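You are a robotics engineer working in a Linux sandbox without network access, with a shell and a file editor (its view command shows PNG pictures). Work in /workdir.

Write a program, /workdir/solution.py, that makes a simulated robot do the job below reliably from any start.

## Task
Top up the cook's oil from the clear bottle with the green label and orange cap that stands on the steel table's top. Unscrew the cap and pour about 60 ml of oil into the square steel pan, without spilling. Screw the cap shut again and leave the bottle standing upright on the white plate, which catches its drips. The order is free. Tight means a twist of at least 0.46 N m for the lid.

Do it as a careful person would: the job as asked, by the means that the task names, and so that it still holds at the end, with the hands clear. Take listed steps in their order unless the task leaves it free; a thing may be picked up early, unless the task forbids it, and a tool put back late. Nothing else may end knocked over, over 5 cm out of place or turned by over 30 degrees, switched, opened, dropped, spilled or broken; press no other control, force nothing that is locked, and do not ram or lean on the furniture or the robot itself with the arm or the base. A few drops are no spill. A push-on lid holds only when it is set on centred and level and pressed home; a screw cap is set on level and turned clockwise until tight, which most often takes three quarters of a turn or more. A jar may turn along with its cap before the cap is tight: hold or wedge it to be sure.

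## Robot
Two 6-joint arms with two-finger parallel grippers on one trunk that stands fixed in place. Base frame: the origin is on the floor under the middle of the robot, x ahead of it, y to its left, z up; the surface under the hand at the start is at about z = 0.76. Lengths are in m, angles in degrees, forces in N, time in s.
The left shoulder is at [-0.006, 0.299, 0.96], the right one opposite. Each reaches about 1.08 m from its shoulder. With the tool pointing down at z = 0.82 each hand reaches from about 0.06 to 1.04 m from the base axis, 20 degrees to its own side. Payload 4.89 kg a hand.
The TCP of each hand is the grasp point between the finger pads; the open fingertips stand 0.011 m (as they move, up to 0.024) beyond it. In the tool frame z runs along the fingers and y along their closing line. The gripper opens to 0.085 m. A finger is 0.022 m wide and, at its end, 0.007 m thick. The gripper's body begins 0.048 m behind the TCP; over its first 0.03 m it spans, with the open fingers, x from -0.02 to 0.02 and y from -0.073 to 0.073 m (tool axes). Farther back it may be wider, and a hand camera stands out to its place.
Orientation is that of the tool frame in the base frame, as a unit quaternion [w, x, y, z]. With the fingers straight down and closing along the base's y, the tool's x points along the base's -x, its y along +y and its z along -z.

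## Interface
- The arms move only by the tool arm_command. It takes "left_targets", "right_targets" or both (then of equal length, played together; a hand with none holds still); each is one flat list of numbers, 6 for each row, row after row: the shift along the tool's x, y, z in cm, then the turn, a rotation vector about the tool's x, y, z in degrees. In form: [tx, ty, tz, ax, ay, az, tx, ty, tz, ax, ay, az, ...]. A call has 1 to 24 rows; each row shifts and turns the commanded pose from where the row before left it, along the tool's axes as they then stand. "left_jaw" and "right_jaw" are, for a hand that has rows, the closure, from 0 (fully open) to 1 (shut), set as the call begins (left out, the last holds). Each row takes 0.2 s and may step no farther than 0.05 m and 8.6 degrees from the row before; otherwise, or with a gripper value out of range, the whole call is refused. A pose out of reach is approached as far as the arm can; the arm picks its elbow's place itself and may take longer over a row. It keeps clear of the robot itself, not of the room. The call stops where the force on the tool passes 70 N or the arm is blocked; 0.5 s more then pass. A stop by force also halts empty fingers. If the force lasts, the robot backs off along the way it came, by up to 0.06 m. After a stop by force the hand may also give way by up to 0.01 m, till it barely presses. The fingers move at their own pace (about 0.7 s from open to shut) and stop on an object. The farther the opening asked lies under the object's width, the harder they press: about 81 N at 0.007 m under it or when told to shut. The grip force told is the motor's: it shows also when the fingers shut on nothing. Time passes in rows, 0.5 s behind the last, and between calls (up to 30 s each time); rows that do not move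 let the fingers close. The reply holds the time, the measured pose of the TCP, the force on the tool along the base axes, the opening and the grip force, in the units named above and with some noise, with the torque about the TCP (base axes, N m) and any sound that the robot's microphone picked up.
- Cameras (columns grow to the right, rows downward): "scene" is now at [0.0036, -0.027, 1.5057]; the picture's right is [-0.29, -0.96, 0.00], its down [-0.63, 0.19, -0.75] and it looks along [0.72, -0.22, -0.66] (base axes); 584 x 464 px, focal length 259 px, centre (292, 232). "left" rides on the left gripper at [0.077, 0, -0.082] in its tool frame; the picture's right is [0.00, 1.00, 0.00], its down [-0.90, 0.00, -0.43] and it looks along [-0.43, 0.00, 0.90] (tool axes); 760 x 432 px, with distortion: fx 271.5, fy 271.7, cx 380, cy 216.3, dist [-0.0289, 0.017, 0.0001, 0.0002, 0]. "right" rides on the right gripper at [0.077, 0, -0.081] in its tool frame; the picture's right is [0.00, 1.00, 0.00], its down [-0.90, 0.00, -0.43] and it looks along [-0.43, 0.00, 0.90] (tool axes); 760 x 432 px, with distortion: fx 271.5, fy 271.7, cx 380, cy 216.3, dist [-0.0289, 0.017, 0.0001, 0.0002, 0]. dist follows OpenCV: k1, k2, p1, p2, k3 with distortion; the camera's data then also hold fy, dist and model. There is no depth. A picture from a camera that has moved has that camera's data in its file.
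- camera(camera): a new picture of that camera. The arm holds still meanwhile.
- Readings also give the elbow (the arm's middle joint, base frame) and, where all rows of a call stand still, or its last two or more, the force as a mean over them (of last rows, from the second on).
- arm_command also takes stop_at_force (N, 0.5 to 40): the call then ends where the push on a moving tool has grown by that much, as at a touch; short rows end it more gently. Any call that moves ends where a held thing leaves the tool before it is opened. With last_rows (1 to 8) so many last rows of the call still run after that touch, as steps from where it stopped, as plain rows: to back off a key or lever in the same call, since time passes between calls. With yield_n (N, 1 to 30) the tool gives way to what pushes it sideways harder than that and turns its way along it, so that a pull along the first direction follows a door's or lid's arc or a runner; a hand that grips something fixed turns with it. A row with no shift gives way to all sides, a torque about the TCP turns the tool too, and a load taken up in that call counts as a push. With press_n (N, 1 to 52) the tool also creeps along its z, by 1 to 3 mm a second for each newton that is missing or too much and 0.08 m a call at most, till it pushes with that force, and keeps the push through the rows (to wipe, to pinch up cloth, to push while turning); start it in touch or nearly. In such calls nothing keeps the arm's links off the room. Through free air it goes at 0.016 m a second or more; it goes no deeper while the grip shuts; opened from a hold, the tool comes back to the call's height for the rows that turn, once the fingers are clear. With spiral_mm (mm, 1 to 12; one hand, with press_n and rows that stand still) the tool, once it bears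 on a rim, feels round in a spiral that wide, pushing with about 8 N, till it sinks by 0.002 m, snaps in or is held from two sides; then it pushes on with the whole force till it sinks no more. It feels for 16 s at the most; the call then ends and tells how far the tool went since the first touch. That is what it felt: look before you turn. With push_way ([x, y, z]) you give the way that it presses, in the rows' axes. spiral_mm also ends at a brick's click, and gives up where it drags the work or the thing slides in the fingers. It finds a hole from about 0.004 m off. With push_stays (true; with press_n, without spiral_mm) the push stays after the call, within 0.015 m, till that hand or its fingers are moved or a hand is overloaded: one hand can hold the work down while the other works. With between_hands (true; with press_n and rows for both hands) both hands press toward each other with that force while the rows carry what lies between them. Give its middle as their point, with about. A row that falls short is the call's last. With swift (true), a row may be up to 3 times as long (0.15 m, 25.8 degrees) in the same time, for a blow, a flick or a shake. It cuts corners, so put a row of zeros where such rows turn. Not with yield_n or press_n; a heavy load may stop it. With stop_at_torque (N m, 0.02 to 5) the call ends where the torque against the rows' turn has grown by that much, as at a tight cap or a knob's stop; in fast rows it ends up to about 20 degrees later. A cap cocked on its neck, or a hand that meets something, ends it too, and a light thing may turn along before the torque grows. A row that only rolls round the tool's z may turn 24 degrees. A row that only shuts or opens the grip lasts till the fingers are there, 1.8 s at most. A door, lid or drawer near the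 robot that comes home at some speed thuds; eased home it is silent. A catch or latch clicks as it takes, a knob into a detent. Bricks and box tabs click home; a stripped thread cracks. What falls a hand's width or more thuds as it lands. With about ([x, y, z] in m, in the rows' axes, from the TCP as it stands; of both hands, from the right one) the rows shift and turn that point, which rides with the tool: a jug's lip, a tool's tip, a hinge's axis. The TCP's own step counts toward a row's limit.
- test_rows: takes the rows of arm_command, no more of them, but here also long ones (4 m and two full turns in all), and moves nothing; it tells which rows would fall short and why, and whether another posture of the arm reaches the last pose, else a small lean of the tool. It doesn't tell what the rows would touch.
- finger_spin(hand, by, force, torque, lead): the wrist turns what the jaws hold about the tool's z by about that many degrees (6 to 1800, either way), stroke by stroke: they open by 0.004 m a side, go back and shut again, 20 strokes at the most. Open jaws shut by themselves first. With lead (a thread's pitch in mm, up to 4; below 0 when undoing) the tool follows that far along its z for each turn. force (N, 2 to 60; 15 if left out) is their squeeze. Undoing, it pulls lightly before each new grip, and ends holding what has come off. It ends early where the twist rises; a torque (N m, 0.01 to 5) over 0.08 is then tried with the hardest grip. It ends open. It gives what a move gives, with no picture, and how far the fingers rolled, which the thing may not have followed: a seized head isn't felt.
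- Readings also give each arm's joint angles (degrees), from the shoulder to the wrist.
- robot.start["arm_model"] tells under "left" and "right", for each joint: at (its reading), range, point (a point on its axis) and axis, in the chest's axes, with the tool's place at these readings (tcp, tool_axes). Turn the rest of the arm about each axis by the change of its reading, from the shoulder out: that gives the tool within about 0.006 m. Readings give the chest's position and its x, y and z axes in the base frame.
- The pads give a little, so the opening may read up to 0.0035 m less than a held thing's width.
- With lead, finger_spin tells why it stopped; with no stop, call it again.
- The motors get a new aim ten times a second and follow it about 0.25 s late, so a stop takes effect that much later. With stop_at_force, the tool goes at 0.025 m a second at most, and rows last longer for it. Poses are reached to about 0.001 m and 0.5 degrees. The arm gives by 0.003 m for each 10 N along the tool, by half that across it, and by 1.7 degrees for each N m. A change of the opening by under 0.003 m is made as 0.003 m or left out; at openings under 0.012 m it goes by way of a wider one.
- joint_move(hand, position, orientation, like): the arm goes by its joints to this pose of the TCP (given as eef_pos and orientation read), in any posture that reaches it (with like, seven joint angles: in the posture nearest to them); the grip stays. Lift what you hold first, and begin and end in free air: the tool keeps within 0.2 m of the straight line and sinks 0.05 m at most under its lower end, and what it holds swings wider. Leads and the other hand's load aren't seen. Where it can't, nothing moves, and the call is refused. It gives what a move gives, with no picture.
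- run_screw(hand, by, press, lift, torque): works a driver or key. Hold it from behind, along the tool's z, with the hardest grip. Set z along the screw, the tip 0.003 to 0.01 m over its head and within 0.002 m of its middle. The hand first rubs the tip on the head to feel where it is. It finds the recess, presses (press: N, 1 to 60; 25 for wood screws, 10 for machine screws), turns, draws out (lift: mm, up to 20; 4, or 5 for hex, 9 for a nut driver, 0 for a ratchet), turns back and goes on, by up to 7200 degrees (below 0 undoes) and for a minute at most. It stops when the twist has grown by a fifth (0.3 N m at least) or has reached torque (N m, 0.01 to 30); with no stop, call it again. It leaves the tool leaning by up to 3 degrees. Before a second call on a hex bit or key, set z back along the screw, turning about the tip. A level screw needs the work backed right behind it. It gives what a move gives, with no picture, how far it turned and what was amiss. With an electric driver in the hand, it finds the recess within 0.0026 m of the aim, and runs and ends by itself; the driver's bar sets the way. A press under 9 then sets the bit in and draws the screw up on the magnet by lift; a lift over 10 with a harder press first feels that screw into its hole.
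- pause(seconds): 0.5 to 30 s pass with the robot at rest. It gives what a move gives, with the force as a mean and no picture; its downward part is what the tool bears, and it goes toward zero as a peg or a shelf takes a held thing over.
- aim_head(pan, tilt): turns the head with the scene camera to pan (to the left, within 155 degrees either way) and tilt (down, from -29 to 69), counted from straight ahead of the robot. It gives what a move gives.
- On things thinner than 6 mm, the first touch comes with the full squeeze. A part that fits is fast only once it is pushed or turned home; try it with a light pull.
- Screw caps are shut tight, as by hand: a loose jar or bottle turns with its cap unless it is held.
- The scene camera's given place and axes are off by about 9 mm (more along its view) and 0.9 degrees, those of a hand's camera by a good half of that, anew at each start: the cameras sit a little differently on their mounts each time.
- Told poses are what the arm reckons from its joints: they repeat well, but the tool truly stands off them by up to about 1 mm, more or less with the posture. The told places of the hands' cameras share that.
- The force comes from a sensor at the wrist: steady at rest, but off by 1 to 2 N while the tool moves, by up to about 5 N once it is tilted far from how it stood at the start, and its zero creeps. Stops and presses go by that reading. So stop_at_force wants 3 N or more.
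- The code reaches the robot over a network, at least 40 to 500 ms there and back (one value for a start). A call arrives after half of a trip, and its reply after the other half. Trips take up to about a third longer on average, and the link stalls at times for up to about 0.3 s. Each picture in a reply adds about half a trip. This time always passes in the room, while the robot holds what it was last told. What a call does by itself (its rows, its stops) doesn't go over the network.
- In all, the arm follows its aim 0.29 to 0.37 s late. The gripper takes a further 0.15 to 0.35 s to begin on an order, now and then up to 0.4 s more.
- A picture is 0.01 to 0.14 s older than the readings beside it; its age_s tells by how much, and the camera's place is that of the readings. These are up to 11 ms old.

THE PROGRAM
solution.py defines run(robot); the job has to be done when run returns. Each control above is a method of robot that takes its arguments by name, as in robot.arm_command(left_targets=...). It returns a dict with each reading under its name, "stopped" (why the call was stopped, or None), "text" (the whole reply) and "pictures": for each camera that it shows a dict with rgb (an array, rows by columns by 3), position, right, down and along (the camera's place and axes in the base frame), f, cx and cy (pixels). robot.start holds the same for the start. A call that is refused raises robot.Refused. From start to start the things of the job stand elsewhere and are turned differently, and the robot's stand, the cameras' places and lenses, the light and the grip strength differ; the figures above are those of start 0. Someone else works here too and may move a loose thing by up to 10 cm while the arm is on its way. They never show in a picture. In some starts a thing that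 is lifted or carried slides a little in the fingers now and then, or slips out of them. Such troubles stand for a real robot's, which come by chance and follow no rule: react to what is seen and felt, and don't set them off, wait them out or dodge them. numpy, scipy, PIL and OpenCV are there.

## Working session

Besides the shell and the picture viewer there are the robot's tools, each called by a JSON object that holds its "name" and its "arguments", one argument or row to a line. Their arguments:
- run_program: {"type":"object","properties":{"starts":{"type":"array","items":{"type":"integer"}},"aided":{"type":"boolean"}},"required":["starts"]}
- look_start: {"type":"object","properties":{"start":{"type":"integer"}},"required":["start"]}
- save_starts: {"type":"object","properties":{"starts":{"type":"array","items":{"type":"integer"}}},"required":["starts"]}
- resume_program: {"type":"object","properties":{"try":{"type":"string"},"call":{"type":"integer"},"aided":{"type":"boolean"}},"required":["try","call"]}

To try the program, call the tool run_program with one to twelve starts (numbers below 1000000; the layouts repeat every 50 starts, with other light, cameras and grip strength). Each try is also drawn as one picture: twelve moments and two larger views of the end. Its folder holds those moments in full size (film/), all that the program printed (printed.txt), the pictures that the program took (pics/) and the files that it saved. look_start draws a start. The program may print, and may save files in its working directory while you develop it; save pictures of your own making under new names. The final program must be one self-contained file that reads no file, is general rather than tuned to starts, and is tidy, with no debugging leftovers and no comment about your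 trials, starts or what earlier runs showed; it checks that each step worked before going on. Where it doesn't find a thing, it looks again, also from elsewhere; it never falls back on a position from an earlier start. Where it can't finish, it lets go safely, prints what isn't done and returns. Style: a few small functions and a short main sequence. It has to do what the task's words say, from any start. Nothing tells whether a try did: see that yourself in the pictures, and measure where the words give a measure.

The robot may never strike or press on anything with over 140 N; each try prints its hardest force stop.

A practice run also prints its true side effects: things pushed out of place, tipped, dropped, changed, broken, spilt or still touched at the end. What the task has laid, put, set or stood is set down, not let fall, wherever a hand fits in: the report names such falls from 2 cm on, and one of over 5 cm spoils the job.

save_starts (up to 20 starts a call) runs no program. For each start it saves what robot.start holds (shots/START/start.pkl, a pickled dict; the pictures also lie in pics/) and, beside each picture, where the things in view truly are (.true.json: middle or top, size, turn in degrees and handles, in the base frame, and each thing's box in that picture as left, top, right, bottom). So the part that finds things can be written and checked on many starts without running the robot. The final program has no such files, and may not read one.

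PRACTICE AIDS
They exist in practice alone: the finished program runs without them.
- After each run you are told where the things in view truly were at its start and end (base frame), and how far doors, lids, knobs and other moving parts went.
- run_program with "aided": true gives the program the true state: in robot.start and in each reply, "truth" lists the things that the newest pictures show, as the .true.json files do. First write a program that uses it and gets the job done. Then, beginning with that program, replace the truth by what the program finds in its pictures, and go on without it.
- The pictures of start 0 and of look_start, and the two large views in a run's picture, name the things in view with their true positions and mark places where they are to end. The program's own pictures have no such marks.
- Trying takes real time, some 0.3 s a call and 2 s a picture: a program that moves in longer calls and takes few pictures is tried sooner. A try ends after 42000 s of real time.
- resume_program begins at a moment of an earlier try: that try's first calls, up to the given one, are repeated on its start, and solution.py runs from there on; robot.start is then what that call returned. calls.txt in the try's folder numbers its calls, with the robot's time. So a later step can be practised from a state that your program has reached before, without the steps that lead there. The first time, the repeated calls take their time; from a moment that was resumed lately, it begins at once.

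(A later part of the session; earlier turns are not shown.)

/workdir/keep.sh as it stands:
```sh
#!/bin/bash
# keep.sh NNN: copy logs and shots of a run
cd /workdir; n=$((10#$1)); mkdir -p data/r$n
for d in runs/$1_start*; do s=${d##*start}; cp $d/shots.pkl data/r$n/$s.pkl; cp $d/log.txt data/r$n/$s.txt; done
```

{"name": "run_program", "arguments": {
  "starts": [50,51,53,58,64,65,66,67,68,69],
  "aided": true
}}

```text
start 50: the program ran to its end; ended at 348 s after 184 calls; force stops 0; side effects: spilled 54 ml or g; something was spilt; picture: runs/014_start50/film.png
truly, at the start (base frame, m): vegetable oil bottle middle [0.864, -0.202, 0.896], turned -8.0 degrees; square steel pan middle [0.79, 0.076, 0.81], turned -124.0 degrees; used plate middle [0.681, -0.441, 0.77], turned -95.0 degrees; egg middle [0.454, 0.162, 0.856], turned 1.0 degrees; egg middle [0.474, 0.143, 0.82], turned -7.0 degrees; egg middle [0.483, 0.221, 0.84], turned -20.0 degrees; egg middle [0.449, 0.188, 0.817], turned 36.0 degrees; egg middle [0.512, 0.194, 0.82], turned 135.0 degrees; egg middle [0.502, 0.131, 0.785], turned -166.0 degrees; egg middle [0.449, 0.24, 0.823], turned -55.0 degrees; egg middle [0.549, 0.131, 0.785], turned 173.0 degrees; steel basin middle [0.554, 0.211, 0.822], turned -90.0 degrees; egg middle [0.481, 0.178, 0.785], turned 104.0 degrees; egg middle [0.591, 0.119, 0.785], turned 87.0 degrees; egg middle [0.529, 0.173, 0.785], turned 149.0 degrees; egg middle [0.515, 0.259, 0.82], turned -18.0 degrees
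truly, at the end (base frame, m): vegetable oil bottle middle [0.68, -0.441, 0.903], turned 11.0 degrees; square steel pan middle [0.79, 0.076, 0.81], turned -124.0 degrees; used plate middle [0.681, -0.441, 0.77], turned -95.0 degrees; lid middle [0.68, -0.441, 1.034], turned 39.0 degrees; egg middle [0.454, 0.162, 0.856], turned 1.0 degrees; egg middle [0.483, 0.221, 0.84], turned -20.0 degrees; egg middle [0.472, 0.283, 0.826], turned 90.0 degrees; egg middle [0.56, 0.32, 0.838], turned -32.0 degrees; egg middle [0.508, 0.309, 0.827], turned 163.0 degrees; egg middle [0.449, 0.24, 0.823], turned -55.0 degrees; egg middle [0.515, 0.259, 0.82], turned -18.0 degrees
Poured about 56 ml.
Done.

start 51: the program ran to its end; ended at 320 s after 188 calls; force stops 0; side effects: spilled 57 ml or g; something was spilt; picture: runs/014_start51/film.png
truly, at the start (base frame, m): vegetable oil bottle middle [1.011, -0.016, 0.896], turned 178.0 degrees; square steel pan middle [0.84, 0.126, 0.81], turned -124.0 degrees; used plate middle [0.764, -0.177, 0.77], turned -10.0 degrees; egg middle [0.504, 0.212, 0.856], turned 1.0 degrees; egg middle [0.533, 0.271, 0.84], turned -20.0 degrees; egg middle [0.524, 0.193, 0.82], turned -7.0 degrees; egg middle [0.499, 0.238, 0.817], turned 36.0 degrees; egg middle [0.499, 0.29, 0.823], turned -55.0 degrees; egg middle [0.562, 0.244, 0.82], turned 135.0 degrees; egg middle [0.522, 0.333, 0.826], turned 90.0 degrees
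truly, at the end (base frame, m): vegetable oil bottle middle [0.763, -0.178, 0.903], turned -157.0 degrees; square steel pan middle [0.84, 0.126, 0.81], turned -124.0 degrees; used plate middle [0.764, -0.177, 0.77], turned -10.0 degrees; lid middle [0.763, -0.178, 1.034], turned -117.0 degrees; egg middle [0.504, 0.212, 0.856], turned 1.0 degrees; egg middle [0.533, 0.27, 0.84], turned -20.0 degrees; egg middle [0.499, 0.29, 0.823], turned -55.0 degrees; egg middle [0.522, 0.333, 0.826], turned 90.0 degrees
Poured about 56 ml.
Done.

start 53: the program ran to its end; ended at 342 s after 266 calls; force stops 0; side effects: spilled 53 ml or g; something was spilt; picture: runs/014_start53/film.png
truly, at the start (base frame, m): vegetable oil bottle middle [0.92, 0.09, 0.896], turned -29.0 degrees; square steel pan middle [0.69, 0.176, 0.81], turned -124.0 degrees; used plate middle [0.589, -0.17, 0.77], turned -97.0 degrees; egg middle [0.354, 0.262, 0.856], turned 1.0 degrees; egg middle [0.383, 0.321, 0.84], turned -20.0 degrees; egg middle [0.412, 0.294, 0.82], turned 135.0 degrees; egg middle [0.46, 0.42, 0.838], turned -32.0 degrees; steel basin middle [0.454, 0.311, 0.822], turned -90.0 degrees; egg middle [0.461, 0.379, 0.822], turned 93.0 degrees; egg middle [0.415, 0.359, 0.82], turned -18.0 degrees; egg middle [0.506, 0.406, 0.823], turned 155.0 degrees; egg middle [0.374, 0.243, 0.82], turned -7.0 degrees; egg middle [0.409, 0.409, 0.827], turned 163.0 degrees; egg middle [0.372, 0.383, 0.826], turned 90.0 degrees; egg middle [0.349, 0.34, 0.823], turned -55.0 degrees; egg middle [0.349, 0.288, 0.817], turned 36.0 degrees
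truly, at the end (base frame, m): vegetable oil bottle middle [0.593, -0.17, 0.903], turned -93.0 degrees; square steel pan middle [0.69, 0.176, 0.81], turned -124.0 degrees; used plate middle [0.589, -0.17, 0.77], turned -97.0 degrees; lid middle [0.593, -0.17, 1.034], turned -7.0 degrees; egg middle [0.354, 0.262, 0.856], turned 1.0 degrees; egg middle [0.383, 0.321, 0.84], turned -20.0 degrees; egg middle [0.46, 0.42, 0.838], turned -32.0 degrees; egg middle [0.412, 0.294, 0.82], turned 135.0 degrees; egg middle [0.415, 0.359, 0.82], turned -18.0 degrees; egg middle [0.461, 0.379, 0.822], turned 93.0 degrees; steel basin middle [0.454, 0.311, 0.822], turned -90.0 degrees; egg middle [0.372, 0.383, 0.826], turned 90.0 degrees; egg middle [0.409, 0.409, 0.827], turned 163.0 degrees
Poured about 56 ml.
Done.

start 58: the program ran to its end; ended at 363 s after 190 calls; force stops 0; side effects: spilled 61 ml or g; something was spilt; picture: runs/014_start58/film.png
truly, at the start (base frame, m): vegetable oil bottle middle [0.267, -0.137, 0.896], turned 91.0 degrees; square steel pan middle [0.56, -0.226, 0.81], turned 56.0 degrees; used plate middle [0.645, 0.185, 0.77], turned -84.0 degrees; lid middle [0.267, -0.137, 1.027], turned 91.0 degrees; fried dough scrap middle [0.666, -0.481, 0.798], turned 90.0 degrees; steel spoon middle [0.454, -0.388, 0.767], turned 27.0 degrees; egg middle [0.744, -0.456, 0.823], turned -25.0 degrees; small white bowl middle [0.39, -0.319, 0.791], turned 90.0 degrees; lid middle [0.275, 0.025, 0.818], turned 98.0 degrees; big-blistered roti middle [0.523, -0.632, 0.804]; dough ball middle [0.379, 0.195, 0.781]; egg middle [0.79, -0.47, 0.838], turned 148.0 degrees; egg middle [0.721, -0.433, 0.791], turned 129.0 degrees
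truly, at the end (base frame, m): vegetable oil bottle middle [0.647, 0.182, 0.903], turned 53.0 degrees; square steel pan middle [0.56, -0.226, 0.81], turned 56.0 degrees; used plate middle [0.645, 0.185, 0.77], turned -84.0 degrees; lid middle [0.647, 0.182, 1.034], turned 114.0 degrees
  SLID left vegetable oil bottle [0.0125 0.0003 0.001 ] [ 0.0087 -0.0002  0.0001]
Poured about 70 ml.
Done.

start 64: the program ran to its end; ended at 348 s after 184 calls; force stops 0; side effects: oil bottle broken; spilled 58 ml or g; something was spilt; picture: runs/014_start64/film.png
truly, at the start (base frame, m): vegetable oil bottle middle [0.969, 0.053, 0.896], turned 150.0 degrees; square steel pan middle [0.74, 0.126, 0.81], turned -124.0 degrees; used plate middle [0.684, -0.171, 0.77], turned -90.0 degrees; egg middle [0.404, 0.212, 0.856], turned 1.0 degrees; egg middle [0.433, 0.271, 0.84], turned -20.0 degrees; egg middle [0.424, 0.193, 0.82], turned -7.0 degrees; egg middle [0.462, 0.244, 0.82], turned 135.0 degrees; egg middle [0.399, 0.238, 0.817], turned 36.0 degrees; egg middle [0.399, 0.29, 0.823], turned -55.0 degrees; steel basin middle [0.504, 0.261, 0.822], turned -90.0 degrees; egg middle [0.465, 0.309, 0.82], turned -18.0 degrees; egg middle [0.422, 0.333, 0.826], turned 90.0 degrees
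truly, at the end (base frame, m): vegetable oil bottle middle [0.686, -0.173, 0.903], turned 96.0 degrees; square steel pan middle [0.74, 0.126, 0.81], turned -124.0 degrees; used plate middle [0.684, -0.171, 0.77], turned -90.0 degrees; lid middle [0.686, -0.173, 1.034], turned -123.0 degrees; egg middle [0.404, 0.212, 0.856], turned 1.0 degrees; egg middle [0.433, 0.271, 0.84], turned -20.0 degrees; egg middle [0.51, 0.37, 0.838], turned -33.0 degrees; egg middle [0.422, 0.333, 0.826], turned 90.0 degrees; egg middle [0.459, 0.359, 0.827], turned 163.0 degrees; egg middle [0.465, 0.309, 0.82], turned -18.0 degrees; egg middle [0.399, 0.29, 0.823], turned -55.0 degrees; egg middle [0.511, 0.329, 0.822], turned 93.0 degrees; egg middle [0.462, 0.244, 0.82], turned 135.0 degrees
Poured about 62 ml.
Done.

start 65: the program ran to its end; ended at 292 s after 183 calls; force stops 0; side effects: spilled 54 ml or g; something was spilt; picture: runs/014_start65/film.png
truly, at the start (base frame, m): vegetable oil bottle middle [0.868, -0.062, 0.896], turned 21.0 degrees; square steel pan middle [0.79, 0.176, 0.81], turned -124.0 degrees; used plate middle [0.68, -0.116, 0.77], turned 33.0 degrees; egg middle [0.454, 0.262, 0.856], turned 1.0 degrees; egg middle [0.483, 0.321, 0.84], turned -20.0 degrees; egg middle [0.512, 0.294, 0.82], turned 135.0 degrees; egg middle [0.474, 0.243, 0.82], turned -7.0 degrees; steel basin middle [0.554, 0.311, 0.822], turned -90.0 degrees; egg middle [0.515, 0.359, 0.82], turned -18.0 degrees; egg middle [0.449, 0.288, 0.817], turned 36.0 degrees; egg middle [0.561, 0.379, 0.822], turned 93.0 degrees; egg middle [0.449, 0.34, 0.823], turned -55.0 degrees; egg middle [0.56, 0.42, 0.838], turned -32.0 degrees; egg middle [0.472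, 0.383, 0.826], turned 90.0 degrees; egg middle [0.509, 0.409, 0.827], turned 163.0 degrees; egg middle [0.606, 0.406, 0.823], turned 155.0 degrees
truly, at the end (base frame, m): vegetable oil bottle middle [0.681, -0.119, 0.903], turned 20.0 degrees; square steel pan middle [0.79, 0.176, 0.81], turned -124.0 degrees; used plate middle [0.68, -0.116, 0.77], turned 33.0 degrees; lid middle [0.681, -0.119, 1.034], turned 89.0 degrees; egg middle [0.454, 0.262, 0.856], turned 1.0 degrees; egg middle [0.483, 0.321, 0.84], turned -20.0 degrees; egg middle [0.449, 0.34, 0.823], turned -55.0 degrees; egg middle [0.472, 0.383, 0.826], turned 90.0 degrees; egg middle [0.512, 0.294, 0.82], turned 135.0 degrees; egg middle [0.474, 0.243, 0.82], turned -7.0 degrees; egg middle [0.515, 0.359, 0.82], turned -18.0 degrees
Poured about 58 ml.
Done.

start 66: the program ran to its end; ended at 291 s after 185 calls; force stops 0; side effects: spilled 47 ml or g; something was spilt; picture: runs/014_start66/film.png
truly, at the start (base frame, m): vegetable oil bottle middle [0.868, 0.146, 0.896], turned 116.0 degrees; square steel pan middle [0.64, 0.226, 0.81], turned -124.0 degrees; used plate middle [0.532, -0.224, 0.77], turned -163.0 degrees; egg middle [0.304, 0.312, 0.856], turned 1.0 degrees
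truly, at the end (base frame, m): vegetable oil bottle middle [0.532, -0.223, 0.903], turned 115.0 degrees; square steel pan middle [0.64, 0.226, 0.81], turned -124.0 degrees; used plate middle [0.532, -0.224, 0.77], turned -163.0 degrees; lid middle [0.532, -0.223, 1.034], turned 142.0 degrees; egg middle [0.304, 0.312, 0.856], turned 1.0 degrees; egg middle [0.333, 0.371, 0.84], turned -20.0 degrees
Poured about 56 ml.
Done.

start 67: the program ran to its end; ended at 345 s after 194 calls; force stops 0; side effects: spilled 70 ml or g; something was spilt; picture: runs/014_start67/film.png
truly, at the start (base frame, m): vegetable oil bottle middle [0.973, -0.094, 0.896], turned -90.0 degrees; square steel pan middle [0.89, 0.176, 0.81], turned -124.0 degrees; used plate middle [0.771, -0.168, 0.77], turned -34.0 degrees; egg middle [0.554, 0.262, 0.856], turned 1.0 degrees; egg middle [0.583, 0.32, 0.84], turned -20.0 degrees; egg middle [0.574, 0.243, 0.82], turned -7.0 degrees; egg middle [0.549, 0.288, 0.817], turned 36.0 degrees
truly, at the end (base frame, m): vegetable oil bottle middle [0.774, -0.165, 0.903], turned -67.0 degrees; square steel pan middle [0.89, 0.176, 0.81], turned -124.0 degrees; used plate middle [0.771, -0.168, 0.77], turned -34.0 degrees; lid middle [0.774, -0.165, 1.034], turned -30.0 degrees; egg middle [0.554, 0.262, 0.856], turned 1.0 degrees; egg middle [0.583, 0.32, 0.84], turned -20.0 degrees
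Poured about 68 ml.
Done.

start 68: the program ran to its end; ended at 336 s after 181 calls; force stops 0; side effects: spilled 61 ml or g; something was spilt; picture: runs/014_start68/film.png
truly, at the start (base frame, m): vegetable oil bottle middle [0.345, -0.088, 0.896], turned 139.0 degrees; square steel pan middle [0.61, -0.176, 0.81], turned 56.0 degrees; used plate middle [0.73, 0.162, 0.77], turned 179.0 degrees; lid middle [0.345, -0.088, 1.027], turned 139.0 degrees; small white bowl middle [0.44, -0.269, 0.791], turned 90.0 degrees; lid middle [0.325, 0.075, 0.818], turned 98.0 degrees; steel spoon middle [0.504, -0.338, 0.767], turned 27.0 degrees; dough ball middle [0.429, 0.245, 0.781]; tub of ghee middle [0.325, 0.075, 0.79], turned 98.0 degrees; eggshell chip middle [0.47, -0.184, 0.762], turned 90.0 degrees; dough ball middle [0.345, 0.241, 0.781]
truly, at the end (base frame, m): vegetable oil bottle middle [0.729, 0.161, 0.903], turned 146.0 degrees; square steel pan middle [0.61, -0.176, 0.81], turned 56.0 degrees; used plate middle [0.73, 0.162, 0.77], turned 179.0 degrees; lid middle [0.729, 0.161, 1.034], turned -133.0 degrees
Poured about 61 ml.
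Done.

start 69: the program ran to its end; ended at 318 s after 203 calls; force stops 0; side effects: spilled 60 ml or g; something was spilt; picture: runs/014_start69/film.png
truly, at the start (base frame, m): vegetable oil bottle middle [0.998, -0.173, 0.896], turned 98.0 degrees; square steel pan middle [0.89, 0.076, 0.81], turned -124.0 degrees; used plate middle [0.799, -0.283, 0.77], turned -106.0 degrees; egg middle [0.554, 0.162, 0.856], turned 1.0 degrees
truly, at the end (base frame, m): vegetable oil bottle middle [0.797, -0.284, 0.903], turned 111.0 degrees; square steel pan middle [0.89, 0.076, 0.81], turned -124.0 degrees; used plate middle [0.799, -0.283, 0.77], turned -106.0 degrees; lid middle [0.797, -0.284, 1.034], turned -138.0 degrees; egg middle [0.554, 0.162, 0.856], turned 1.0 degrees; egg middle [0.583, 0.221, 0.84], turned -20.0 degrees
  SLID right vegetable oil bottle [0.0127 0.0007 0.0031] [0.0086 0.0002 0.0029]
Poured about 61 ml.
Done.
```

```bash
cd /workdir; ./keep.sh 014; for s in 50 51 53 58 64 65 66 67 68 69; do echo -n "$s: "; grep -E 'grip_body' data/r14/$s.txt | grep jaw | awk '{printf "%s/%s ", $(NF-1),$NF}'; grep 'jaw<grip_cap' data/r14/$s.txt | head -1 | awk '{print $NF}'; done; echo; grep -vE 'read|cam ' data/r14/64.txt | sed -n '/grip_body/,$p' | cut -c1-170 | head -70
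```

```text
50: 0.0749/9.0 measured/one 0.0709/30.9 0.0752/6.7 0.0727/16.7 0.0709/30.3 74.2
51: 0.0765/6.6 0.0736/15.0 0.072/23.9 0.0704/39.2 0.0749/9.0 0.0733/14.1 0.071/24.5 60.8
53: 0.0749/12.5 0.0733/18.1 0.0717/29.7 0.0762/6.7 0.0733/15.3 0.071/26.7 66.6
58: 0.0744/10.3 0.0691/46.4 0.0751/7.3 0.0727/14.4 0.0708/25.7 65.3
64: 0.0736/11.1 0.0729/15.0 0.0704/26.5 0.0747/7.2 measured/one measured/one ['heard:/crack'] 0.0637/28.9 70.5
65: 0.076/6.4 0.0729/14.9 0.0712/23.1 0.0695/37.4 0.076/4.2 0.0729/12.7 0.0712/22.3 0.0693/35.8 69.9
66: 0.0764/6.7 0.074/15.1 0.072/24.8 0.0764/4.5 0.0736/13.8 0.0716/24.8 63.1
67: 0.076/6.8 0.0736/13.0 0.0712/27.0 0.0756/6.1 0.0736/13.1 0.0712/27.2 76.7
68: 0.076/6.9 0.0732/15.3 0.0712/26.5 0.076/5.2 0.0732/14.7 0.0712/25.7 66.5
69: 0.0765/7.0 0.0735/16.3 0.0715/25.6 0.076/6.6 0.0732/15.7 0.0715/26.5 78.1

  #67 109.9 arm r jaw<grip_body<hold_bottle [0.5174, -0.0104, 0.8855] F [1.7, -1.0, -2.0] w 0.0736 11.1  
  #68 111.8 arm r jaw<grip_body<hold_bottle [0.5173, -0.0105, 0.8855] F [0.5, 0.0, -2.0] w 0.0729 15.0  
  #69 113.8 arm r jaw<grip_body<hold_bottle [0.5173, -0.0107, 0.8855] F [2.6, -0.2, -1.3] w 0.0704 26.5  
  #71 141.3 arm l unscrew<run [0.5177, -0.0106, 1.0947] F [-0.3, -0.2, -0.1] w 0.0363 71.1  
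  #72 142.7 arm l sight_ring<unscrew<run [0.5069, 0.012, 1.0953] F [0.1, -0.4, 0.4] w 0.0363 70.7  
= find_ring [ 0.5168 -0.0105] 
  #74 147.6 arm l watch<pour<run [0.5844, 0.1946, 1.18] F [0.4, -0.7, 0.1] w 0.0363 70.9  
= find [0.744 0.128] pan_score
= route (array([ 0.5 , -0.16]), 0.08) 
  #76 150.5 arm r serve<serve<pour [0.518, -0.0102, 0.9648] F [3.0, -0.8, -8.5] w 0.0704 26.3  
= find [0.744 0.128] pan_score
  #78 156.4 arm r serve<serve<pour [0.6172, -0.1834, 0.9504] F [2.4, -0.3, -7.9] w 0.0704 27.1  
= find [0.744 0.128] pan_score
  #80 162.3 arm r serve<serve<pour [0.5957, -0.146, 0.9501] F [2.7, -1.3, -8.2] w 0.0708 27.7  
= find [0.744 0.128] pan_score
= approach [81.5191 82.0191 82.5191 83.0191] 
= measure 847.1092 
= find [0.744 0.128] pan_score
= measure 784.9515 
  #139 211.9 arm r serve<serve<pour [0.6162, -0.1818, 0.9496] F [2.9, -0.8, -7.7] w 0.0708 26.8  
  #140 217.2 arm r serve<serve<pour [0.5169, -0.0114, 0.9648] F [2.8, -1.0, -8.0] w 0.0704 27.2  
  #141 221.3 arm r set_down<serve<serve [0.5163, -0.0114, 0.9166] F [3.2, -0.2, -8.0] w 0.0704 26.6  
  #142 224.7 arm r set_down<serve<serve [0.5171, -0.0112, 0.8851] F [2.6, -0.7, -6.1] w 0.0704 26.5 stopped in row 13 (right hand): the force on the tool changed by as mu
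= set_down True 
  #143 226.8 arm r jaw<serve<serve [0.5165, -0.0112, 0.885] F [2.6, -0.9, -2.0] w 0.0851 0.1  
  #144 228.0 arm r serve<serve<pour [0.5173, -0.0101, 0.885] F [2.4, -0.7, -1.1] w 0.0851 0.0  
  #145 229.9 arm r jaw<grip_body<serve [0.5172, -0.0101, 0.8863] F [2.1, -1.3, 1.9] w 0.0747 7.2  
  #146 232.1 arm r jaw<grip_body<serve [0.5177, -0.0103, 0.8852] F [3.2, -0.8, -1.7] w 0.0752 3.7 stopped in row 3 (right hand): the held thing left the tool; the command
  #147 233.5 arm r jaw<grip_body<serve [0.5179, -0.0101, 0.8855] F [4.9, 0.1, -1.3] w 0.0708 19.6 stopped in row 3 (right hand): the held thing left the tool; the command
  #148 235.0 arm r jaw<grip_body<serve [0.518, -0.0099, 0.8857] F [1.7, -1.3, -1.1] w 0.0699 11.6 stopped in row 3 (right hand): the held thing left the tool; the command
  #149 236.5 arm r jaw<grip_body<serve [0.5185, -0.0098, 0.886] F [1.8, -1.1, -1.6] w 0.0637 28.9  
Poured about 62 ml.
  #150 241.0 arm l screw_on<run [0.5174, -0.0105, 1.1155] F [-0.1, 0.2, 0.1] w 0.0363 71.1  
  #151 242.4 arm l sight_ring<screw_on<run [0.5073, 0.0121, 1.0951] F [0.1, -0.3, 0.4] w 0.0363 71.1  
= find_ring [ 0.5225 -0.0048] 
  #153 244.5 arm l screw_on<run [0.5231, -0.0052, 1.0653] F [0.1, -0.3, 0.7] w 0.0363 71.0  
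  #154 247.3 arm l screw_on<run [0.5232, -0.0051, 1.051] F [-0.2, -0.4, 0.5] w 0.0363 70.2 stopped in row 10 (left hand): the force on the tool changed by as much as was 
  #155 290.8 fin l tighten<screw_on<run [0.5247, -0.0065, 1.0468] F [-0.3, -0.1, 0.4] w 0.0531 0.1 the twist at the wrist rose to the torque asked for ['fingers rolled: 5
= tighten True 
  #156 292.9 arm l jaw<release<screw_on [0.5247, -0.0065, 1.0468] F [-0.3, 0.3, 0.2] w 0.0851 0.0  
  #157 294.6 arm l release<screw_on<run [0.5246, -0.0064, 1.1173] F [-0.4, 0.1, 0.3] w 0.0851 0.0  
  #158 296.6 arm r jaw<release<run [0.5186, -0.0098, 0.8858] F [2.1, -0.6, -1.6] w 0.0851 0.0  
  #159 299.1 arm r release<run [0.3975, -0.079, 0.8844] F [2.3, 0.0, -2.3] w 0.0851 0.1  
  #160 300.4 arm l park<run [0.5065, 0.0106, 1.1796] F [0.0, -0.4, 0.4] w 0.0851 0.0  
  #161 302.9 arm l park<run [0.4508, 0.3002, 1.2598] F [-0.2, 0.2, 0.4] w 0.0851 0.0  
  #162 305.4 arm r park<run [0.3828, -0.0926, 1.1799] F [2.5, -0.4, -2.1] w 0.0851 0.0  
  #163 310.0 joi r swing<park<run [0.4497, -0.3005, 1.2598] F [-1.1, -0.6, -0.9] w 0.0851 0.1  
  #164 311.7 arm r watch<stand_on_plate<run [0.5344, -0.2307, 1.1797] F [0.1, -0.6, -1.4] w 0.0851 0.1  
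= find [ 0.684 -0.172] plate_score
= choose_carrier right 90
  #166 314.4 arm r sight_cap<grip_cap<take_by_cap [0.518, -0.0097, 1.1364] F [-0.1, -0.1, -0.5] w 0.0851 0.1  
= cap_near [ 0.5251 -0.0066] 
  #168 316.0 arm r sight_cap<grip_cap<take_by_cap [0.5247, -0.007, 1.1113] F [-0.1, -0.3, 0.0] w 0.0851 0.0  
= cap_near [ 0.5247 -0.0064] 
  #170 317.7 arm r grip_cap<take_by_cap<carry [0.525, -0.0062, 1.0858] F [-1.1, -1.2, 0.0] w 0.0851 0.1  
  #171 320.7 arm r grip_cap<take_by_cap<carry [0.5247, -0.0067, 1.0359] F [0.1, -0.3, -1.2] w 0.0851 0.0  
  #172 323.2 arm r jaw<grip_cap<take_by_cap [0.5246, -0.0066, 1.0361] F [-0.8, -1.0, -0.3] w 0.0363 70.3  
= route (array([ 0.56, -0.06]), 0.08) 
  #173 325.3 arm r carry<stand_on_plate<run [0.5248, -0.0065, 1.1163] F [-0.7, -0.4, -6.9] w 0.0363 70.7  
  #174 328.9 arm r carry<stand_on_plate<run [0.6838, -0.1716, 1.1152] F [-0.3, -0.4, -6.1] w 0.0363 70.0  
  #175 332.8 arm r set_down<carry<stand_on_plate [0.6842, -0.172, 1.0725] F [-0.9, -0.6, -7.0] w 0.0363 71.0  
  #176 336.1 arm r set_down<carry<stand_on_plate [0.6843, -0.1721, 1.0424] F [0.2, -0.1, -5.4] w 0.0363 70.7 stopped in row 13 (right hand): the force on the tool changed
= set_down True 
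  #177 338.2 arm r jaw<release<carry [0.6838, -0.1722, 1.0422] F [-0.2, -0.5, -0.6] w 0.0851 0.0  
  #178 339.9 arm r release<carry<stand_on_plate [0.6838, -0.1715, 1.123] F [0.1, -0.6, -0.8] w 0.0851 0.1  
= carry True 
  #179 341.3 arm r park<stand_on_plate<run [0.659, -0.1819, 1.1797] F [-0.9, -1.1, -0.9] w 0.0851 0.1  
  #180 343.6 arm r park<stand_on_plate<run [0.4506, -0.3003, 1.2609] F [-0.6, -0.7, -1.1] w 0.0851 0.1  
  #181 345.3 arm r watch<stand_on_plate<run [0.5256, -0.2355, 1.1798] F [0.8, 0.1, -1.4] w 0.0851 0.0  
= find [ 0.684 -0.172] plate_score
```

```bash
cd /workdir; grep -E '^=|^Pou|SLID|MOVED' data/r14/53.txt | cut -c1-130 | grep -v '= read' ; for s in 53 58 66 67; do echo $s; grep -E '= (read|measure)' data/r14/$s.txt | awk '{if($2=="measure")printf "[M %.0f]\n",$3; else printf "%.0f@%.1f ",$3,$7}'; done
```

```text
= fit_pads (array([-0.0025,  0.0025, -0.0018]), np.float32(0.7058427)) 
= calibrate None [ 0.0739 -0.0021 -0.0829]
= fit_pads (array([-0.0048,  0.0026,  0.0033]), np.float32(0.7890362)) 
= calibrate None [ 0.074  -0.0035 -0.0765]
= find [0.684 0.172] pan_score
= find [ 0.584 -0.172] plate_score
= survey None (array([0.9293, 0.0896]), array([0.684, 0.172]), array([ 0.584, -0.172]), 7)
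= choose_work_spot (array([0.4  , 0.032]), np.int64(30)) 
= choose_carrier left 55
= cap_near [0.9233 0.0877] 
= cap_near [0.9236 0.0876] 
= route (array([ 0.8 , -0.04]), 0.08) 
= set_down True 
= carry True 
= find [0.684 0.172] pan_score
= find [ 0.584 -0.172] plate_score
= survey None (array([0.4004, 0.0273]), array([0.684, 0.172]), array([ 0.584, -0.172]), 7)
= cap_near [0.3976 0.0304] 
= cap_near [0.398  0.0302] 
= bottle_turn 48.0052 
= bottle_turn 13.576 
= bottle_turn 33.3086 
= bottle_turn 28.5163 
= find_ring [0.4    0.0316] 
= find [0.692 0.176] pan_score
= route (array([ 0.38, -0.08]), 0.08) 
= find [0.692 0.176] pan_score
= find [0.692 0.176] pan_score
= find [0.692 0.176] pan_score
= approach [81.7996 82.2996 82.7996 83.2996] 
= measure 825.6102 
= find [0.692 0.176] pan_score
= measure 787.0903 
= measure 777.6503 
= measure 779.1318 
= measure 769.9602 
= set_down True 
Poured about 56 ml.
= find_ring [0.4018 0.0331] 
= tighten True 
= find [ 0.592 -0.168] plate_score
= choose_carrier right 90
= cap_near [0.4006 0.0328] 
= cap_near [0.4005 0.0329] 
= route (array([ 0.38, -0.08]), 0.08) 
= set_down True 
= carry True 
= find [ 0.592 -0.168] plate_score
= cap_near [ 0.6047 -0.165 ] 
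53
839@71.6 845@73.5 854@75.5 861@77.6 825@79.6 832@81.6 830@81.5 827@81.9 824@82.6 817@83.1 [M 826]
829@83.9 819@84.0 820@83.9 818@84.1 818@84.2 814@84.7 813@84.7 812@84.7 812@84.7 811@85.2 809@85.2 800@85.4 794@85.4 792@85.4 796@85.8 774@85.8 788@81.4 789@81.9 786@82.3 783@83.3 [M 787]
787@84.5 779@84.5 779@84.5 781@85.1 777@85.1 775@85.1 780@85.1 774@85.1 774@85.1 773@85.4 772@85.4 771@85.4 769@85.7 772@81.6 777@81.9 779@82.7 778@83.0 [M 778]
785@84.8 772@84.8 778@81.7 780@81.9 778@82.3 782@82.9 [M 779]
781@85.2 774@84.9 774@84.9 774@84.9 773@84.9 770@85.5 769@85.5 769@85.5 768@85.5 762@86.0 744@81.6 771@81.6 768@82.4 773@83.0 [M 770]
58
1041@71.8 1041@73.8 1048@75.8 1048@78.0 1052@77.1 1055@77.1 1050@77.8 1054@78.5 [M 1053]
1052@78.9 1054@79.0 1054@79.7 1053@79.7 1051@79.7 1039@79.7 1038@79.7 1034@80.0 1034@80.0 1034@80.3 1024@80.3 1023@80.3 1012@80.7 1015@80.7 1013@80.8 1009@80.8 1008@80.8 993@81.2 980@77.0 978@77.5 989@77.7 984@78.4 [M 982]
66
0@71.9 926@73.7 933@75.9 905@77.9 910@79.9 909@79.9 908@80.3 918@81.2 911@81.5 [M 910]
917@82.4 916@82.4 903@82.5 905@82.5 907@82.9 903@82.9 903@82.9 898@83.0 899@83.0 898@83.5 882@83.5 878@83.5 876@83.5 877@83.7 874@83.8 869@83.8 858@83.8 849@80.0 852@80.4 855@80.9 872@81.2 [M 854]
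67
1009@71.6 1014@74.0 1021@75.8 1019@77.7 1021@77.5 1017@78.2 1018@78.2 1019@79.0 [M 1018]
1017@79.8 1017@79.8 1021@80.0 1019@80.0 1015@80.4 1003@80.4 1001@80.4 998@80.7 990@80.7 987@80.7 981@81.0 977@81.0 975@81.0 974@81.0 971@81.0 968@81.0 967@81.0 955@81.8 956@77.6 948@78.0 949@78.3 951@79.0 [M 950]
```

```bash
cd /workdir; grep -E '#(14[2-9]|15[0-6]|138|81) ' data/r14/64.txt | cut -c1-330; echo; grep -B4 -A8 -m1 'left the tool' data/r14/50.txt | cut -c1-300; grep -c 'left the tool' data/r*/*.txt | grep -v ':0'; grep -h 'heard' data/r*/*.txt | cut -c1-250 | head; sed -n 145,151p runs/014_start64/calls.txt | cut -c1-250
```

```text
  #81 cam left pan_stays<serve<serve [27] tle[0.591, -0.136, 0.953] 122.0 72 pan[0.74, 0.126, 0.81] -124.0 0 ate[0.684, -0.171, 0.77] -90.0 0 lid[0.588, 0.194, 1.171] -31.0 20
  #138 cam right read<measure<dose [56] tle[0.591, -0.136, 0.951] 124.0 83 pan[0.74, 0.126, 0.81] -124.0 0 ate[0.684, -0.171, 0.77] -90.0 0 lid[0.588, 0.194, 1.171] -31.0 20
  #142 224.7 arm r set_down<serve<serve [0.5171, -0.0112, 0.8851] F [2.6, -0.7, -6.1] w 0.0704 26.5 stopped in row 13 (right hand): the force on the tool changed by as much as was asked; the commanded pose now  
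  #143 226.8 arm r jaw<serve<serve [0.5165, -0.0112, 0.885] F [2.6, -0.9, -2.0] w 0.0851 0.1  
  #144 228.0 arm r serve<serve<pour [0.5173, -0.0101, 0.885] F [2.4, -0.7, -1.1] w 0.0851 0.0  
  #145 229.9 arm r jaw<grip_body<serve [0.5172, -0.0101, 0.8863] F [2.1, -1.3, 1.9] w 0.0747 7.2  
  #146 232.1 arm r jaw<grip_body<serve [0.5177, -0.0103, 0.8852] F [3.2, -0.8, -1.7] w 0.0752 3.7 stopped in row 3 (right hand): the held thing left the tool; the commanded pose is now the measured one 
  #147 233.5 arm r jaw<grip_body<serve [0.5179, -0.0101, 0.8855] F [4.9, 0.1, -1.3] w 0.0708 19.6 stopped in row 3 (right hand): the held thing left the tool; the commanded pose is now the measured one 
  #148 235.0 arm r jaw<grip_body<serve [0.518, -0.0099, 0.8857] F [1.7, -1.3, -1.1] w 0.0699 11.6 stopped in row 3 (right hand): the held thing left the tool; the commanded pose is now the measured one ['heard: crack']
  #149 236.5 arm r jaw<grip_body<serve [0.5185, -0.0098, 0.886] F [1.8, -1.1, -1.6] w 0.0637 28.9  
  #150 241.0 arm l screw_on<run [0.5174, -0.0105, 1.1155] F [-0.1, 0.2, 0.1] w 0.0363 71.1  
  #151 242.4 arm l sight_ring<screw_on<run [0.5073, 0.0121, 1.0951] F [0.1, -0.3, 0.4] w 0.0363 71.1  
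  #152 cam left sight_ring<screw_on<run [57] tle[0.525, -0.006, 0.897] 122.0 0 pan[0.74, 0.126, 0.81] -124.0 0 ate[0.684, -0.171, 0.77] -90.0 0 lid[0.507, 0.013, 1.086] 110.0 0
  #153 244.5 arm l screw_on<run [0.5231, -0.0052, 1.0653] F [0.1, -0.3, 0.7] w 0.0363 71.0  
  #154 247.3 arm l screw_on<run [0.5232, -0.0051, 1.051] F [-0.2, -0.4, 0.5] w 0.0363 70.2 stopped in row 10 (left hand): the force on the tool changed by as much as was asked; the commanded pose now l 
  #155 290.8 fin l tighten<screw_on<run [0.5247, -0.0065, 1.0468] F [-0.3, -0.1, 0.4] w 0.0531 0.1 the twist at the wrist rose to the torque asked for ['fingers rolled: 551.0', 'strokes: 5']
  #156 292.9 arm l jaw<release<screw_on [0.5247, -0.0065, 1.0468] F [-0.3, 0.3, 0.2] w 0.0851 0.0  

= bottle_turn 44.4225 
  #63 106.0 arm r hold_bottle<run [0.5584, -0.1729, 0.8848] F [1.9, -0.2, 0.2] w 0.0853 0.0  
  #64 110.0 arm r hold_bottle<run [0.6091, -0.1242, 0.8845] F [1.8, -0.5, -0.4] w 0.0853 0.0  
  #65 112.1 arm r jaw<grip_body<hold_bottle [0.6092, -0.1246, 0.8846] F [1.5, -0.4, -0.4] w 0.0749 9.0  
  #66 114.4 arm r jaw<grip_body<hold_bottle [0.6092, -0.1245, 0.8845] F [2.6, 0.5, -0.3] w 0.0756 9.9 stopped in row 3 (right hand): the held thing left the tool; the commanded pose is now the measured one 
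  #67 116.4 arm r jaw<grip_body<hold_bottle [0.6091, -0.1249, 0.8845] F [1.7, -0.2, 0.1] w 0.0709 30.9  
  #68 141.3 fin l unscrew<run [0.6104, -0.1237, 1.0434] F [0.4, 0.1, 0.2] w 0.036 76.8 it has come off its thread and is still held ['fingers rolled: -300.0', 'strokes: 3']
  #69 143.6 arm l unscrew<run [0.6103, -0.1236, 1.0932] F [0.2, 0.0, 0.5] w 0.036 77.0  
  #70 145.0 arm l sight_ring<unscrew<run [0.5999, -0.1012, 1.0934] F [0.4, 0.1, 0.2] w 0.036 76.7  
  #71 cam left sight_ring<unscrew<run [23] tle[0.61, -0.123, 0.897] 45.0 0 pan[0.79, 0.076, 0.81] -124.0 0 ate[0.681, -0.441, 0.77] -95.0 0 lid[0.599, -0.102, 1.086] -15.0 0
= find_ring [ 0.6101 -0.124 ] 
  #72 150.2 arm l watch<pour<run [0.6301, 0.1487, 1.1807] F [0.3, 0.6, 0.6] w 0.036 76.6  
  #73 cam left watch<pour<run [24] tle[0.61, -0.123, 0.897] 45.0 0 pan[0.79, 0.076, 0.81] -124.0 0 ate[0.681, -0.441, 0.77] -95.0 0 lid[0.632, 0.147, 1.173] -154.0 20
data/r11/3.txt:1
data/r11/5.txt:1
data/r12/11.txt:1
data/r12/6.txt:1
data/r12/9.txt:1
data/r13/12.txt:2
data/r13/5.txt:2
data/r14/50.txt:1
data/r14/64.txt:3
  #51 111.8 fin l unscrew<run [0.4899, 0.016, 1.0491] F [0.1, -0.2, 0.0] w 0.0363 72.1 it has come off its thread and is still held ['heard: crack, crack', 'fingers rolled: -340.0', 'strokes: 3']
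  #148 235.0 arm r jaw<grip_body<serve [0.518, -0.0099, 0.8857] F [1.7, -1.3, -1.1] w 0.0699 11.6 stopped in row 3 (right hand): the held thing left the tool; the commanded pose is now the measured one ['heard: crack']
145 229.9 s arm_command
146 232.1 s arm_command
147 233.5 s arm_command
148 235.0 s arm_command
149 236.5 s arm_command
150 241.0 s arm_command
151 242.4 s arm_command
```

```bash
cd /workdir; for f in data/r1[1-4]/*.txt; do grep -q 'left the tool' $f && { echo $f; grep -B1 -A1 'left the tool' $f | grep -v '^body' | cut -c1-150; }; done 2>/dev/null | head -70; grep -l 'crack, crack' data/r*/*.txt; for f in data/r1[0-3]/*.txt; do echo -n "$f "; grep 'jaw<grip_body' $f | sed -E 's/.* w ([0-9.]+) ([0-9.]+).*/\1\/\2/' | tr '\n' ' '; echo; done
```

```text
data/r11/3.txt
  #55 94.3 arm r jaw<grip_body<hold_bottle [0.4883, 0.0107, 0.8856] F [-3.2, 2.8, -2.3] w 0.0733 14.2 stopped in row 3 (right hand): the held thing le
data/r11/5.txt
  #55 94.4 arm l hold_bottle<run [0.7156, -0.0147, 0.885] F [0.0, 0.0, -1.7] w 0.0852 0.0  
  #56 97.1 arm l jaw<grip_body<hold_bottle [0.7147, -0.0154, 0.8845] F [-2.8, -2.0, -1.5] w 0.0764 7.3 stopped in row 3 (left hand): the held thing le
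data/r12/11.txt
  #140 204.8 arm r pour<run [0.638, -0.0987, 0.8856] F [-3.0, -1.1, 4.4] w 0.0853 0.0  
  #141 206.7 arm r jaw<grip_body<pour [0.6378, -0.0984, 0.8858] F [-2.5, -1.4, 3.4] w 0.076 6.3 stopped in row 3 (right hand): the held thing left the
data/r12/6.txt
  #49 82.5 arm r hold_bottle<run [0.6326, -0.0276, 0.8849] F [-2.6, 0.3, 2.9] w 0.0851 0.1  
  #50 84.6 arm r jaw<grip_body<hold_bottle [0.6327, -0.0277, 0.8849] F [-2.0, -1.4, 3.0] w 0.0763 9.4 stopped in row 3 (right hand): the held thing le
data/r12/9.txt
  #133 263.1 arm r jaw<grip_body<pour [0.4953, 0.0003, 0.8841] F [-2.9, 2.6, 0.9] w 0.0752 3.5 stopped in row 3 (right hand): the held thing left the 
data/r13/12.txt
  #64 99.6 arm r hold_bottle<run [0.5722, -0.014, 0.8853] F [-0.4, 0.8, 1.0] w 0.0851 0.1  
  #65 101.9 arm r jaw<grip_body<hold_bottle [0.5726, -0.0138, 0.8852] F [0.9, -0.8, 1.4] w 0.0764 7.9 stopped in row 3 (right hand): the held thing le
  #66 104.0 arm r jaw<grip_body<hold_bottle [0.5725, -0.0139, 0.8851] F [-0.7, 0.2, 1.9] w 0.0735 15.3  
--
  #150 220.5 arm r serve<pour<run [0.5716, -0.0135, 0.8849] F [0.6, 1.2, 1.3] w 0.0851 0.1  
  #151 222.8 arm r jaw<grip_body<serve [0.5719, -0.014, 0.8852] F [-0.9, -0.8, 0.9] w 0.076 6.3 stopped in row 3 (right hand): the held thing left the
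  #152 224.4 arm r jaw<grip_body<serve [0.5717, -0.0143, 0.8853] F [-0.3, 0.0, 1.0] w 0.0728 16.9  
data/r13/5.txt
  #65 92.0 arm l hold_bottle<run [0.7207, -0.014, 0.8848] F [-0.4, -0.8, -1.1] w 0.0852 0.0  
  #66 95.0 arm l jaw<grip_body<hold_bottle [0.7195, -0.0154, 0.8846] F [-1.1, -0.5, -1.4] w 0.0756 8.1 stopped in row 3 (left hand): the held thing le
  #67 96.3 arm l jaw<grip_body<hold_bottle [0.7193, -0.0152, 0.8846] F [-1.1, 0.0, -1.3] w 0.0736 16.7  
--
  #149 195.2 arm l serve<pour<run [0.7191, -0.0159, 0.8845] F [0.0, -0.9, -1.5] w 0.0852 0.0  
  #150 197.2 arm l jaw<grip_body<serve [0.7195, -0.0155, 0.8846] F [0.0, -0.4, -1.5] w 0.0776 12.3 stopped in row 3 (left hand): the held thing left t
  #151 199.6 arm l jaw<grip_body<serve [0.7192, -0.0154, 0.8848] F [-0.8, -0.7, -1.1] w 0.0736 17.0  
data/r14/50.txt
  #65 112.1 arm r jaw<grip_body<hold_bottle [0.6092, -0.1246, 0.8846] F [1.5, -0.4, -0.4] w 0.0749 9.0  
  #66 114.4 arm r jaw<grip_body<hold_bottle [0.6092, -0.1245, 0.8845] F [2.6, 0.5, -0.3] w 0.0756 9.9 stopped in row 3 (right hand): the held thing le
  #67 116.4 arm r jaw<grip_body<hold_bottle [0.6091, -0.1249, 0.8845] F [1.7, -0.2, 0.1] w 0.0709 30.9  
data/r14/64.txt
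  #145 229.9 arm r jaw<grip_body<serve [0.5172, -0.0101, 0.8863] F [2.1, -1.3, 1.9] w 0.0747 7.2  
  #146 232.1 arm r jaw<grip_body<serve [0.5177, -0.0103, 0.8852] F [3.2, -0.8, -1.7] w 0.0752 3.7 stopped in row 3 (right hand): the held thing left t
  #147 233.5 arm r jaw<grip_body<serve [0.5179, -0.0101, 0.8855] F [4.9, 0.1, -1.3] w 0.0708 19.6 stopped in row 3 (right hand): the held thing left t
  #148 235.0 arm r jaw<grip_body<serve [0.518, -0.0099, 0.8857] F [1.7, -1.3, -1.1] w 0.0699 11.6 stopped in row 3 (right hand): the held thing left t
  #149 236.5 arm r jaw<grip_body<serve [0.5185, -0.0098, 0.886] F [1.8, -1.1, -1.6] w 0.0637 28.9  
data/r10/3.txt
data/r10/0.txt 
data/r10/1.txt 
data/r10/10.txt 
data/r10/3.txt 
data/r10/5.txt 
data/r10/8.txt 
data/r11/10.txt 0.0764/7.8 0.0735/16.0 0.072/26.9 
data/r11/3.txt 0.0752/9.8 0.0733/14.2 0.0712/28.2 
data/r11/5.txt 0.0764/7.3 0.0736/19.0 0.072/27.6 
data/r12/11.txt 0.076/6.5 0.0732/13.6 0.0712/27.4 0.076/6.3 0.0732/15.2 0.0712/26.6 
data/r12/12.txt 
data/r12/13.txt 0.0764/5.8 0.0737/14.9 0.0718/24.4 0.0764/6.1 0.0737/12.5 0.0718/23.4 0.0694/36.3 
data/r12/2.txt 0.0744/10.2 0.0732/13.5 0.0713/27.1 0.0744/9.6 0.0732/13.1 0.0708/26.8 
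data/r12/4.txt 0.0759/5.7 0.0731/16.2 0.0711/24.1 
data/r12/6.txt 0.0763/9.4 0.0735/14.6 0.0711/27.2 0.0759/6.1 0.0735/12.6 0.0717/23.7 0.0689/32.2 
data/r12/7.txt 0.0765/7.1 0.074/17.2 0.0715/28.5 0.0765/6.5 0.0735/16.0 0.072/24.8 
data/r12/9.txt 0.0752/7.5 0.0728/14.6 0.0708/24.3 0.0748/7.6 0.0752/3.5 0.07/21.5 0.068/34.2 
data/r13/12.txt 0.0764/7.9 0.0735/15.3 0.0716/28.3 0.076/6.3 0.0728/16.9 0.0709/29.8 
data/r13/4.txt 0.0759/5.9 0.0731/14.6 0.0711/24.8 0.0759/4.5 0.0728/13.9 0.0711/23.1 0.0689/37.5 
data/r13/5.txt 0.0756/8.1 0.0736/16.7 0.072/26.9 0.0776/12.3 0.0736/17.0 0.072/26.3 
```

```bash
cd /workdir; grep -B2 -A12 -m1 'jaw<grip_body' data/r14/58.txt | grep -v '^=' | cut -c1-170; grep -E ' arm l ' data/r14/58.txt | sed -n '/serve/p' | cut -c1-130 | head -5; echo; sed -n '/#13[2-7] /p' data/r12/9.txt | cut -c1-200; grep -B12 -A3 'crack, crack' data/r10/3.txt | cut -c1-150
```

```text
  #69 122.3 arm l hold_bottle<run [0.67, 0.0312, 0.8852] F [-0.4, -0.6, 1.4] w 0.0852 0.1  
  #70 126.2 arm l hold_bottle<run [0.7196, -0.0182, 0.8852] F [-0.7, -0.9, 1.4] w 0.0852 0.1  
  #71 128.1 arm l jaw<grip_body<hold_bottle [0.7194, -0.0181, 0.8849] F [-1.3, 0.0, 1.4] w 0.0744 10.3  
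  #72 131.5 arm l jaw<grip_body<hold_bottle [0.7188, -0.0178, 0.8847] F [-1.0, -0.1, 1.2] w 0.0691 46.4  
  #73 156.9 fin r unscrew<run [0.72, -0.0181, 1.0445] F [0.4, 0.2, -0.3] w 0.0364 64.1 it has come off its thread and is still held ['fingers rolled: -340.0', 'strokes: 3
  #74 159.2 arm r unscrew<run [0.7198, -0.0182, 1.0941] F [0.0, 0.5, -0.3] w 0.0364 65.0  
  #75 160.7 arm r sight_ring<unscrew<run [0.6959, -0.0134, 1.0945] F [0.6, 0.4, -0.2] w 0.0364 64.5  
  #76 cam right sight_ring<unscrew<run [25] tle[0.72, -0.019, 0.897] 50.0 0 pan[0.56, -0.226, 0.81] 56.0 0 ate[0.645, 0.185, 0.77] -84.0 0 lid[0.696, -0.013, 1.087] 25.0 
  #77 166.1 arm r watch<pour<run [0.4132, -0.2814, 1.1803] F [0.7, -0.5, 0.3] w 0.0364 64.2  
  #78 cam right watch<pour<run [26] tle[0.72, -0.019, 0.897] 50.0 0 pan[0.56, -0.226, 0.81] 56.0 0 ate[0.645, 0.185, 0.77] -84.0 0 lid[0.415, -0.281, 1.173] -121.0 19
  #79 169.3 arm l serve<serve<pour [0.7202, -0.0177, 0.9652] F [-0.2, -1.4, -7.2] w 0.0732 13.1  
  #80 cam right pan_stays<serve<serve [27] tle[0.72, -0.018, 0.977] 50.0 0 pan[0.56, -0.226, 0.81] 56.0 0 ate[0.645, 0.185, 0.77] -84.0 0 lid[0.416, -0.281, 1.173] -121.0
  #79 169.3 arm l serve<serve<pour [0.7202, -0.0177, 0.9652] F [-0.2, -1.4, -7.2] w 0.0732 13.1  
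  #81 175.1 arm l serve<serve<pour [0.8193, 0.1551, 0.9493] F [-0.5, -1.1, -6.3] w 0.0732 12.0  
  #83 181.7 arm l serve<serve<pour [0.797, 0.1172, 0.9501] F [-0.2, -0.8, -6.4] w 0.0732 16.8  
  #146 243.3 arm l serve<serve<pour [0.8187, 0.1534, 0.95] F [-0.1, -1.1, -6.0] w 0.0727 14.2  
  #147 248.4 arm l serve<serve<pour [0.7191, -0.0177, 0.964] F [-0.6, -1.0, -6.5] w 0.0727 13.6  

  #132 260.9 arm r jaw<grip_body<pour [0.4952, 0.0002, 0.8851] F [-2.7, 2.1, 1.4] w 0.0748 7.6  
  #133 263.1 arm r jaw<grip_body<pour [0.4953, 0.0003, 0.8841] F [-2.9, 2.6, 0.9] w 0.0752 3.5 stopped in row 3 (right hand): the held thing left the tool; the commanded pose is now the measured one 
  #134 265.2 arm r jaw<grip_body<pour [0.4955, 0.0005, 0.8844] F [-2.9, 2.5, 1.8] w 0.07 21.5  
  #135 268.0 arm r jaw<grip_body<pour [0.4954, 0.0004, 0.8845] F [-3.2, 1.5, 1.8] w 0.068 34.2  
  #136 cam right pour<run [43] ('bottle', [0.499, 0.003, 0.897], 35.0, 0) ('el pan', [0.69, 0.176, 0.81], -124.0, 0) (' plate', [0.581, -0.198, 0.77], -15.0, 0) ('lid', [0.535, 0.236, 1.168], -113.0, 
  #137 271.2 arm l screw_on<run [0.4965, 0.0002, 1.119] F [-0.3, 1.0, -0.5] w 0.036 59.1  
sight [0.4844 0.0104] [0.488  0.0056] [0.4889 0.0142]
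  #42 73.2 arm l grip_cap<hold_bottle<run [0.4889, 0.01, 1.0912] F [0.3, -0.2, 0.4] w 0.0848 0.0  ["left joints allow a turn about the tool's z of: [1
  #43 76.2 arm l grip_cap<hold_bottle<run [0.4889, 0.0101, 1.04] F [-0.2, 0.2, 0.6] w 0.0848 0.1  ["left joints allow a turn about the tool's z of: [1
  #44 78.4 arm l jaw<grip_cap<hold_bottle [0.489, 0.0103, 1.0402] F [0.6, 0.7, 1.0] w 0.0363 75.0  ["left joints allow a turn about the tool's z of: [
  #45 79.5 arm r hold_bottle<run [0.4181, -0.1116, 0.8847] F [-3.6, 2.7, -2.9] w 0.0853 0.0  ["right joints allow a turn about the tool's z of: [170.0
  #46 cam right hold_bottle<run [13] ('bottle', [0.489, 0.011, 0.897], -51.0, 0) ('el pan', [0.69, 0.176, 0.81], -124.0, 0) (' plate', [0.589, -0.17, 
turn 57.84929822932223 60
  #47 81.4 arm r hold_bottle<run [0.4544, -0.0506, 0.8846] F [-3.4, 1.9, -3.3] w 0.0853 0.1  ["right joints allow a turn about the tool's z of: [170.0
  #48 cam right hold_bottle<run [14] ('bottle', [0.489, 0.011, 0.897], -51.0, 0) ('el pan', [0.69, 0.176, 0.81], -124.0, 0) (' plate', [0.589, -0.17, 
  #49 85.4 arm r hold_bottle<run [0.4877, 0.0093, 0.8851] F [-3.1, -2.8, -2.7] w 0.0857 1.2  ["right joints allow a turn about the tool's z of: [170.0
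  #50 87.6 arm r jaw<hold_bottle<run [0.4872, 0.009, 0.885] F [-4.3, -2.8, -1.9] w 0.0739 60.4  ["right joints allow a turn about the tool's z of: [17
body width 0.0739 60.4
  #51 111.8 fin l unscrew<run [0.4899, 0.016, 1.0491] F [0.1, -0.2, 0.0] w 0.0363 72.1 it has come off its thread and is still held ['heard: crack, cr
unscrew it has come off its thread and is still held -340.0
  #52 113.8 arm l unscrew<run [0.4899, 0.0163, 1.0983] F [0.2, 0.0, -0.2] w 0.0363 72.6  ["left joints allow a turn about the tool's z of: [320.0, -20
  #53 115.0 arm l sight_ring<unscrew<run [0.4789, 0.0383, 1.0994] F [0.6, -0.3, -0.1] w 0.0363 72.3  ["left joints allow a turn about the tool's z of:
```

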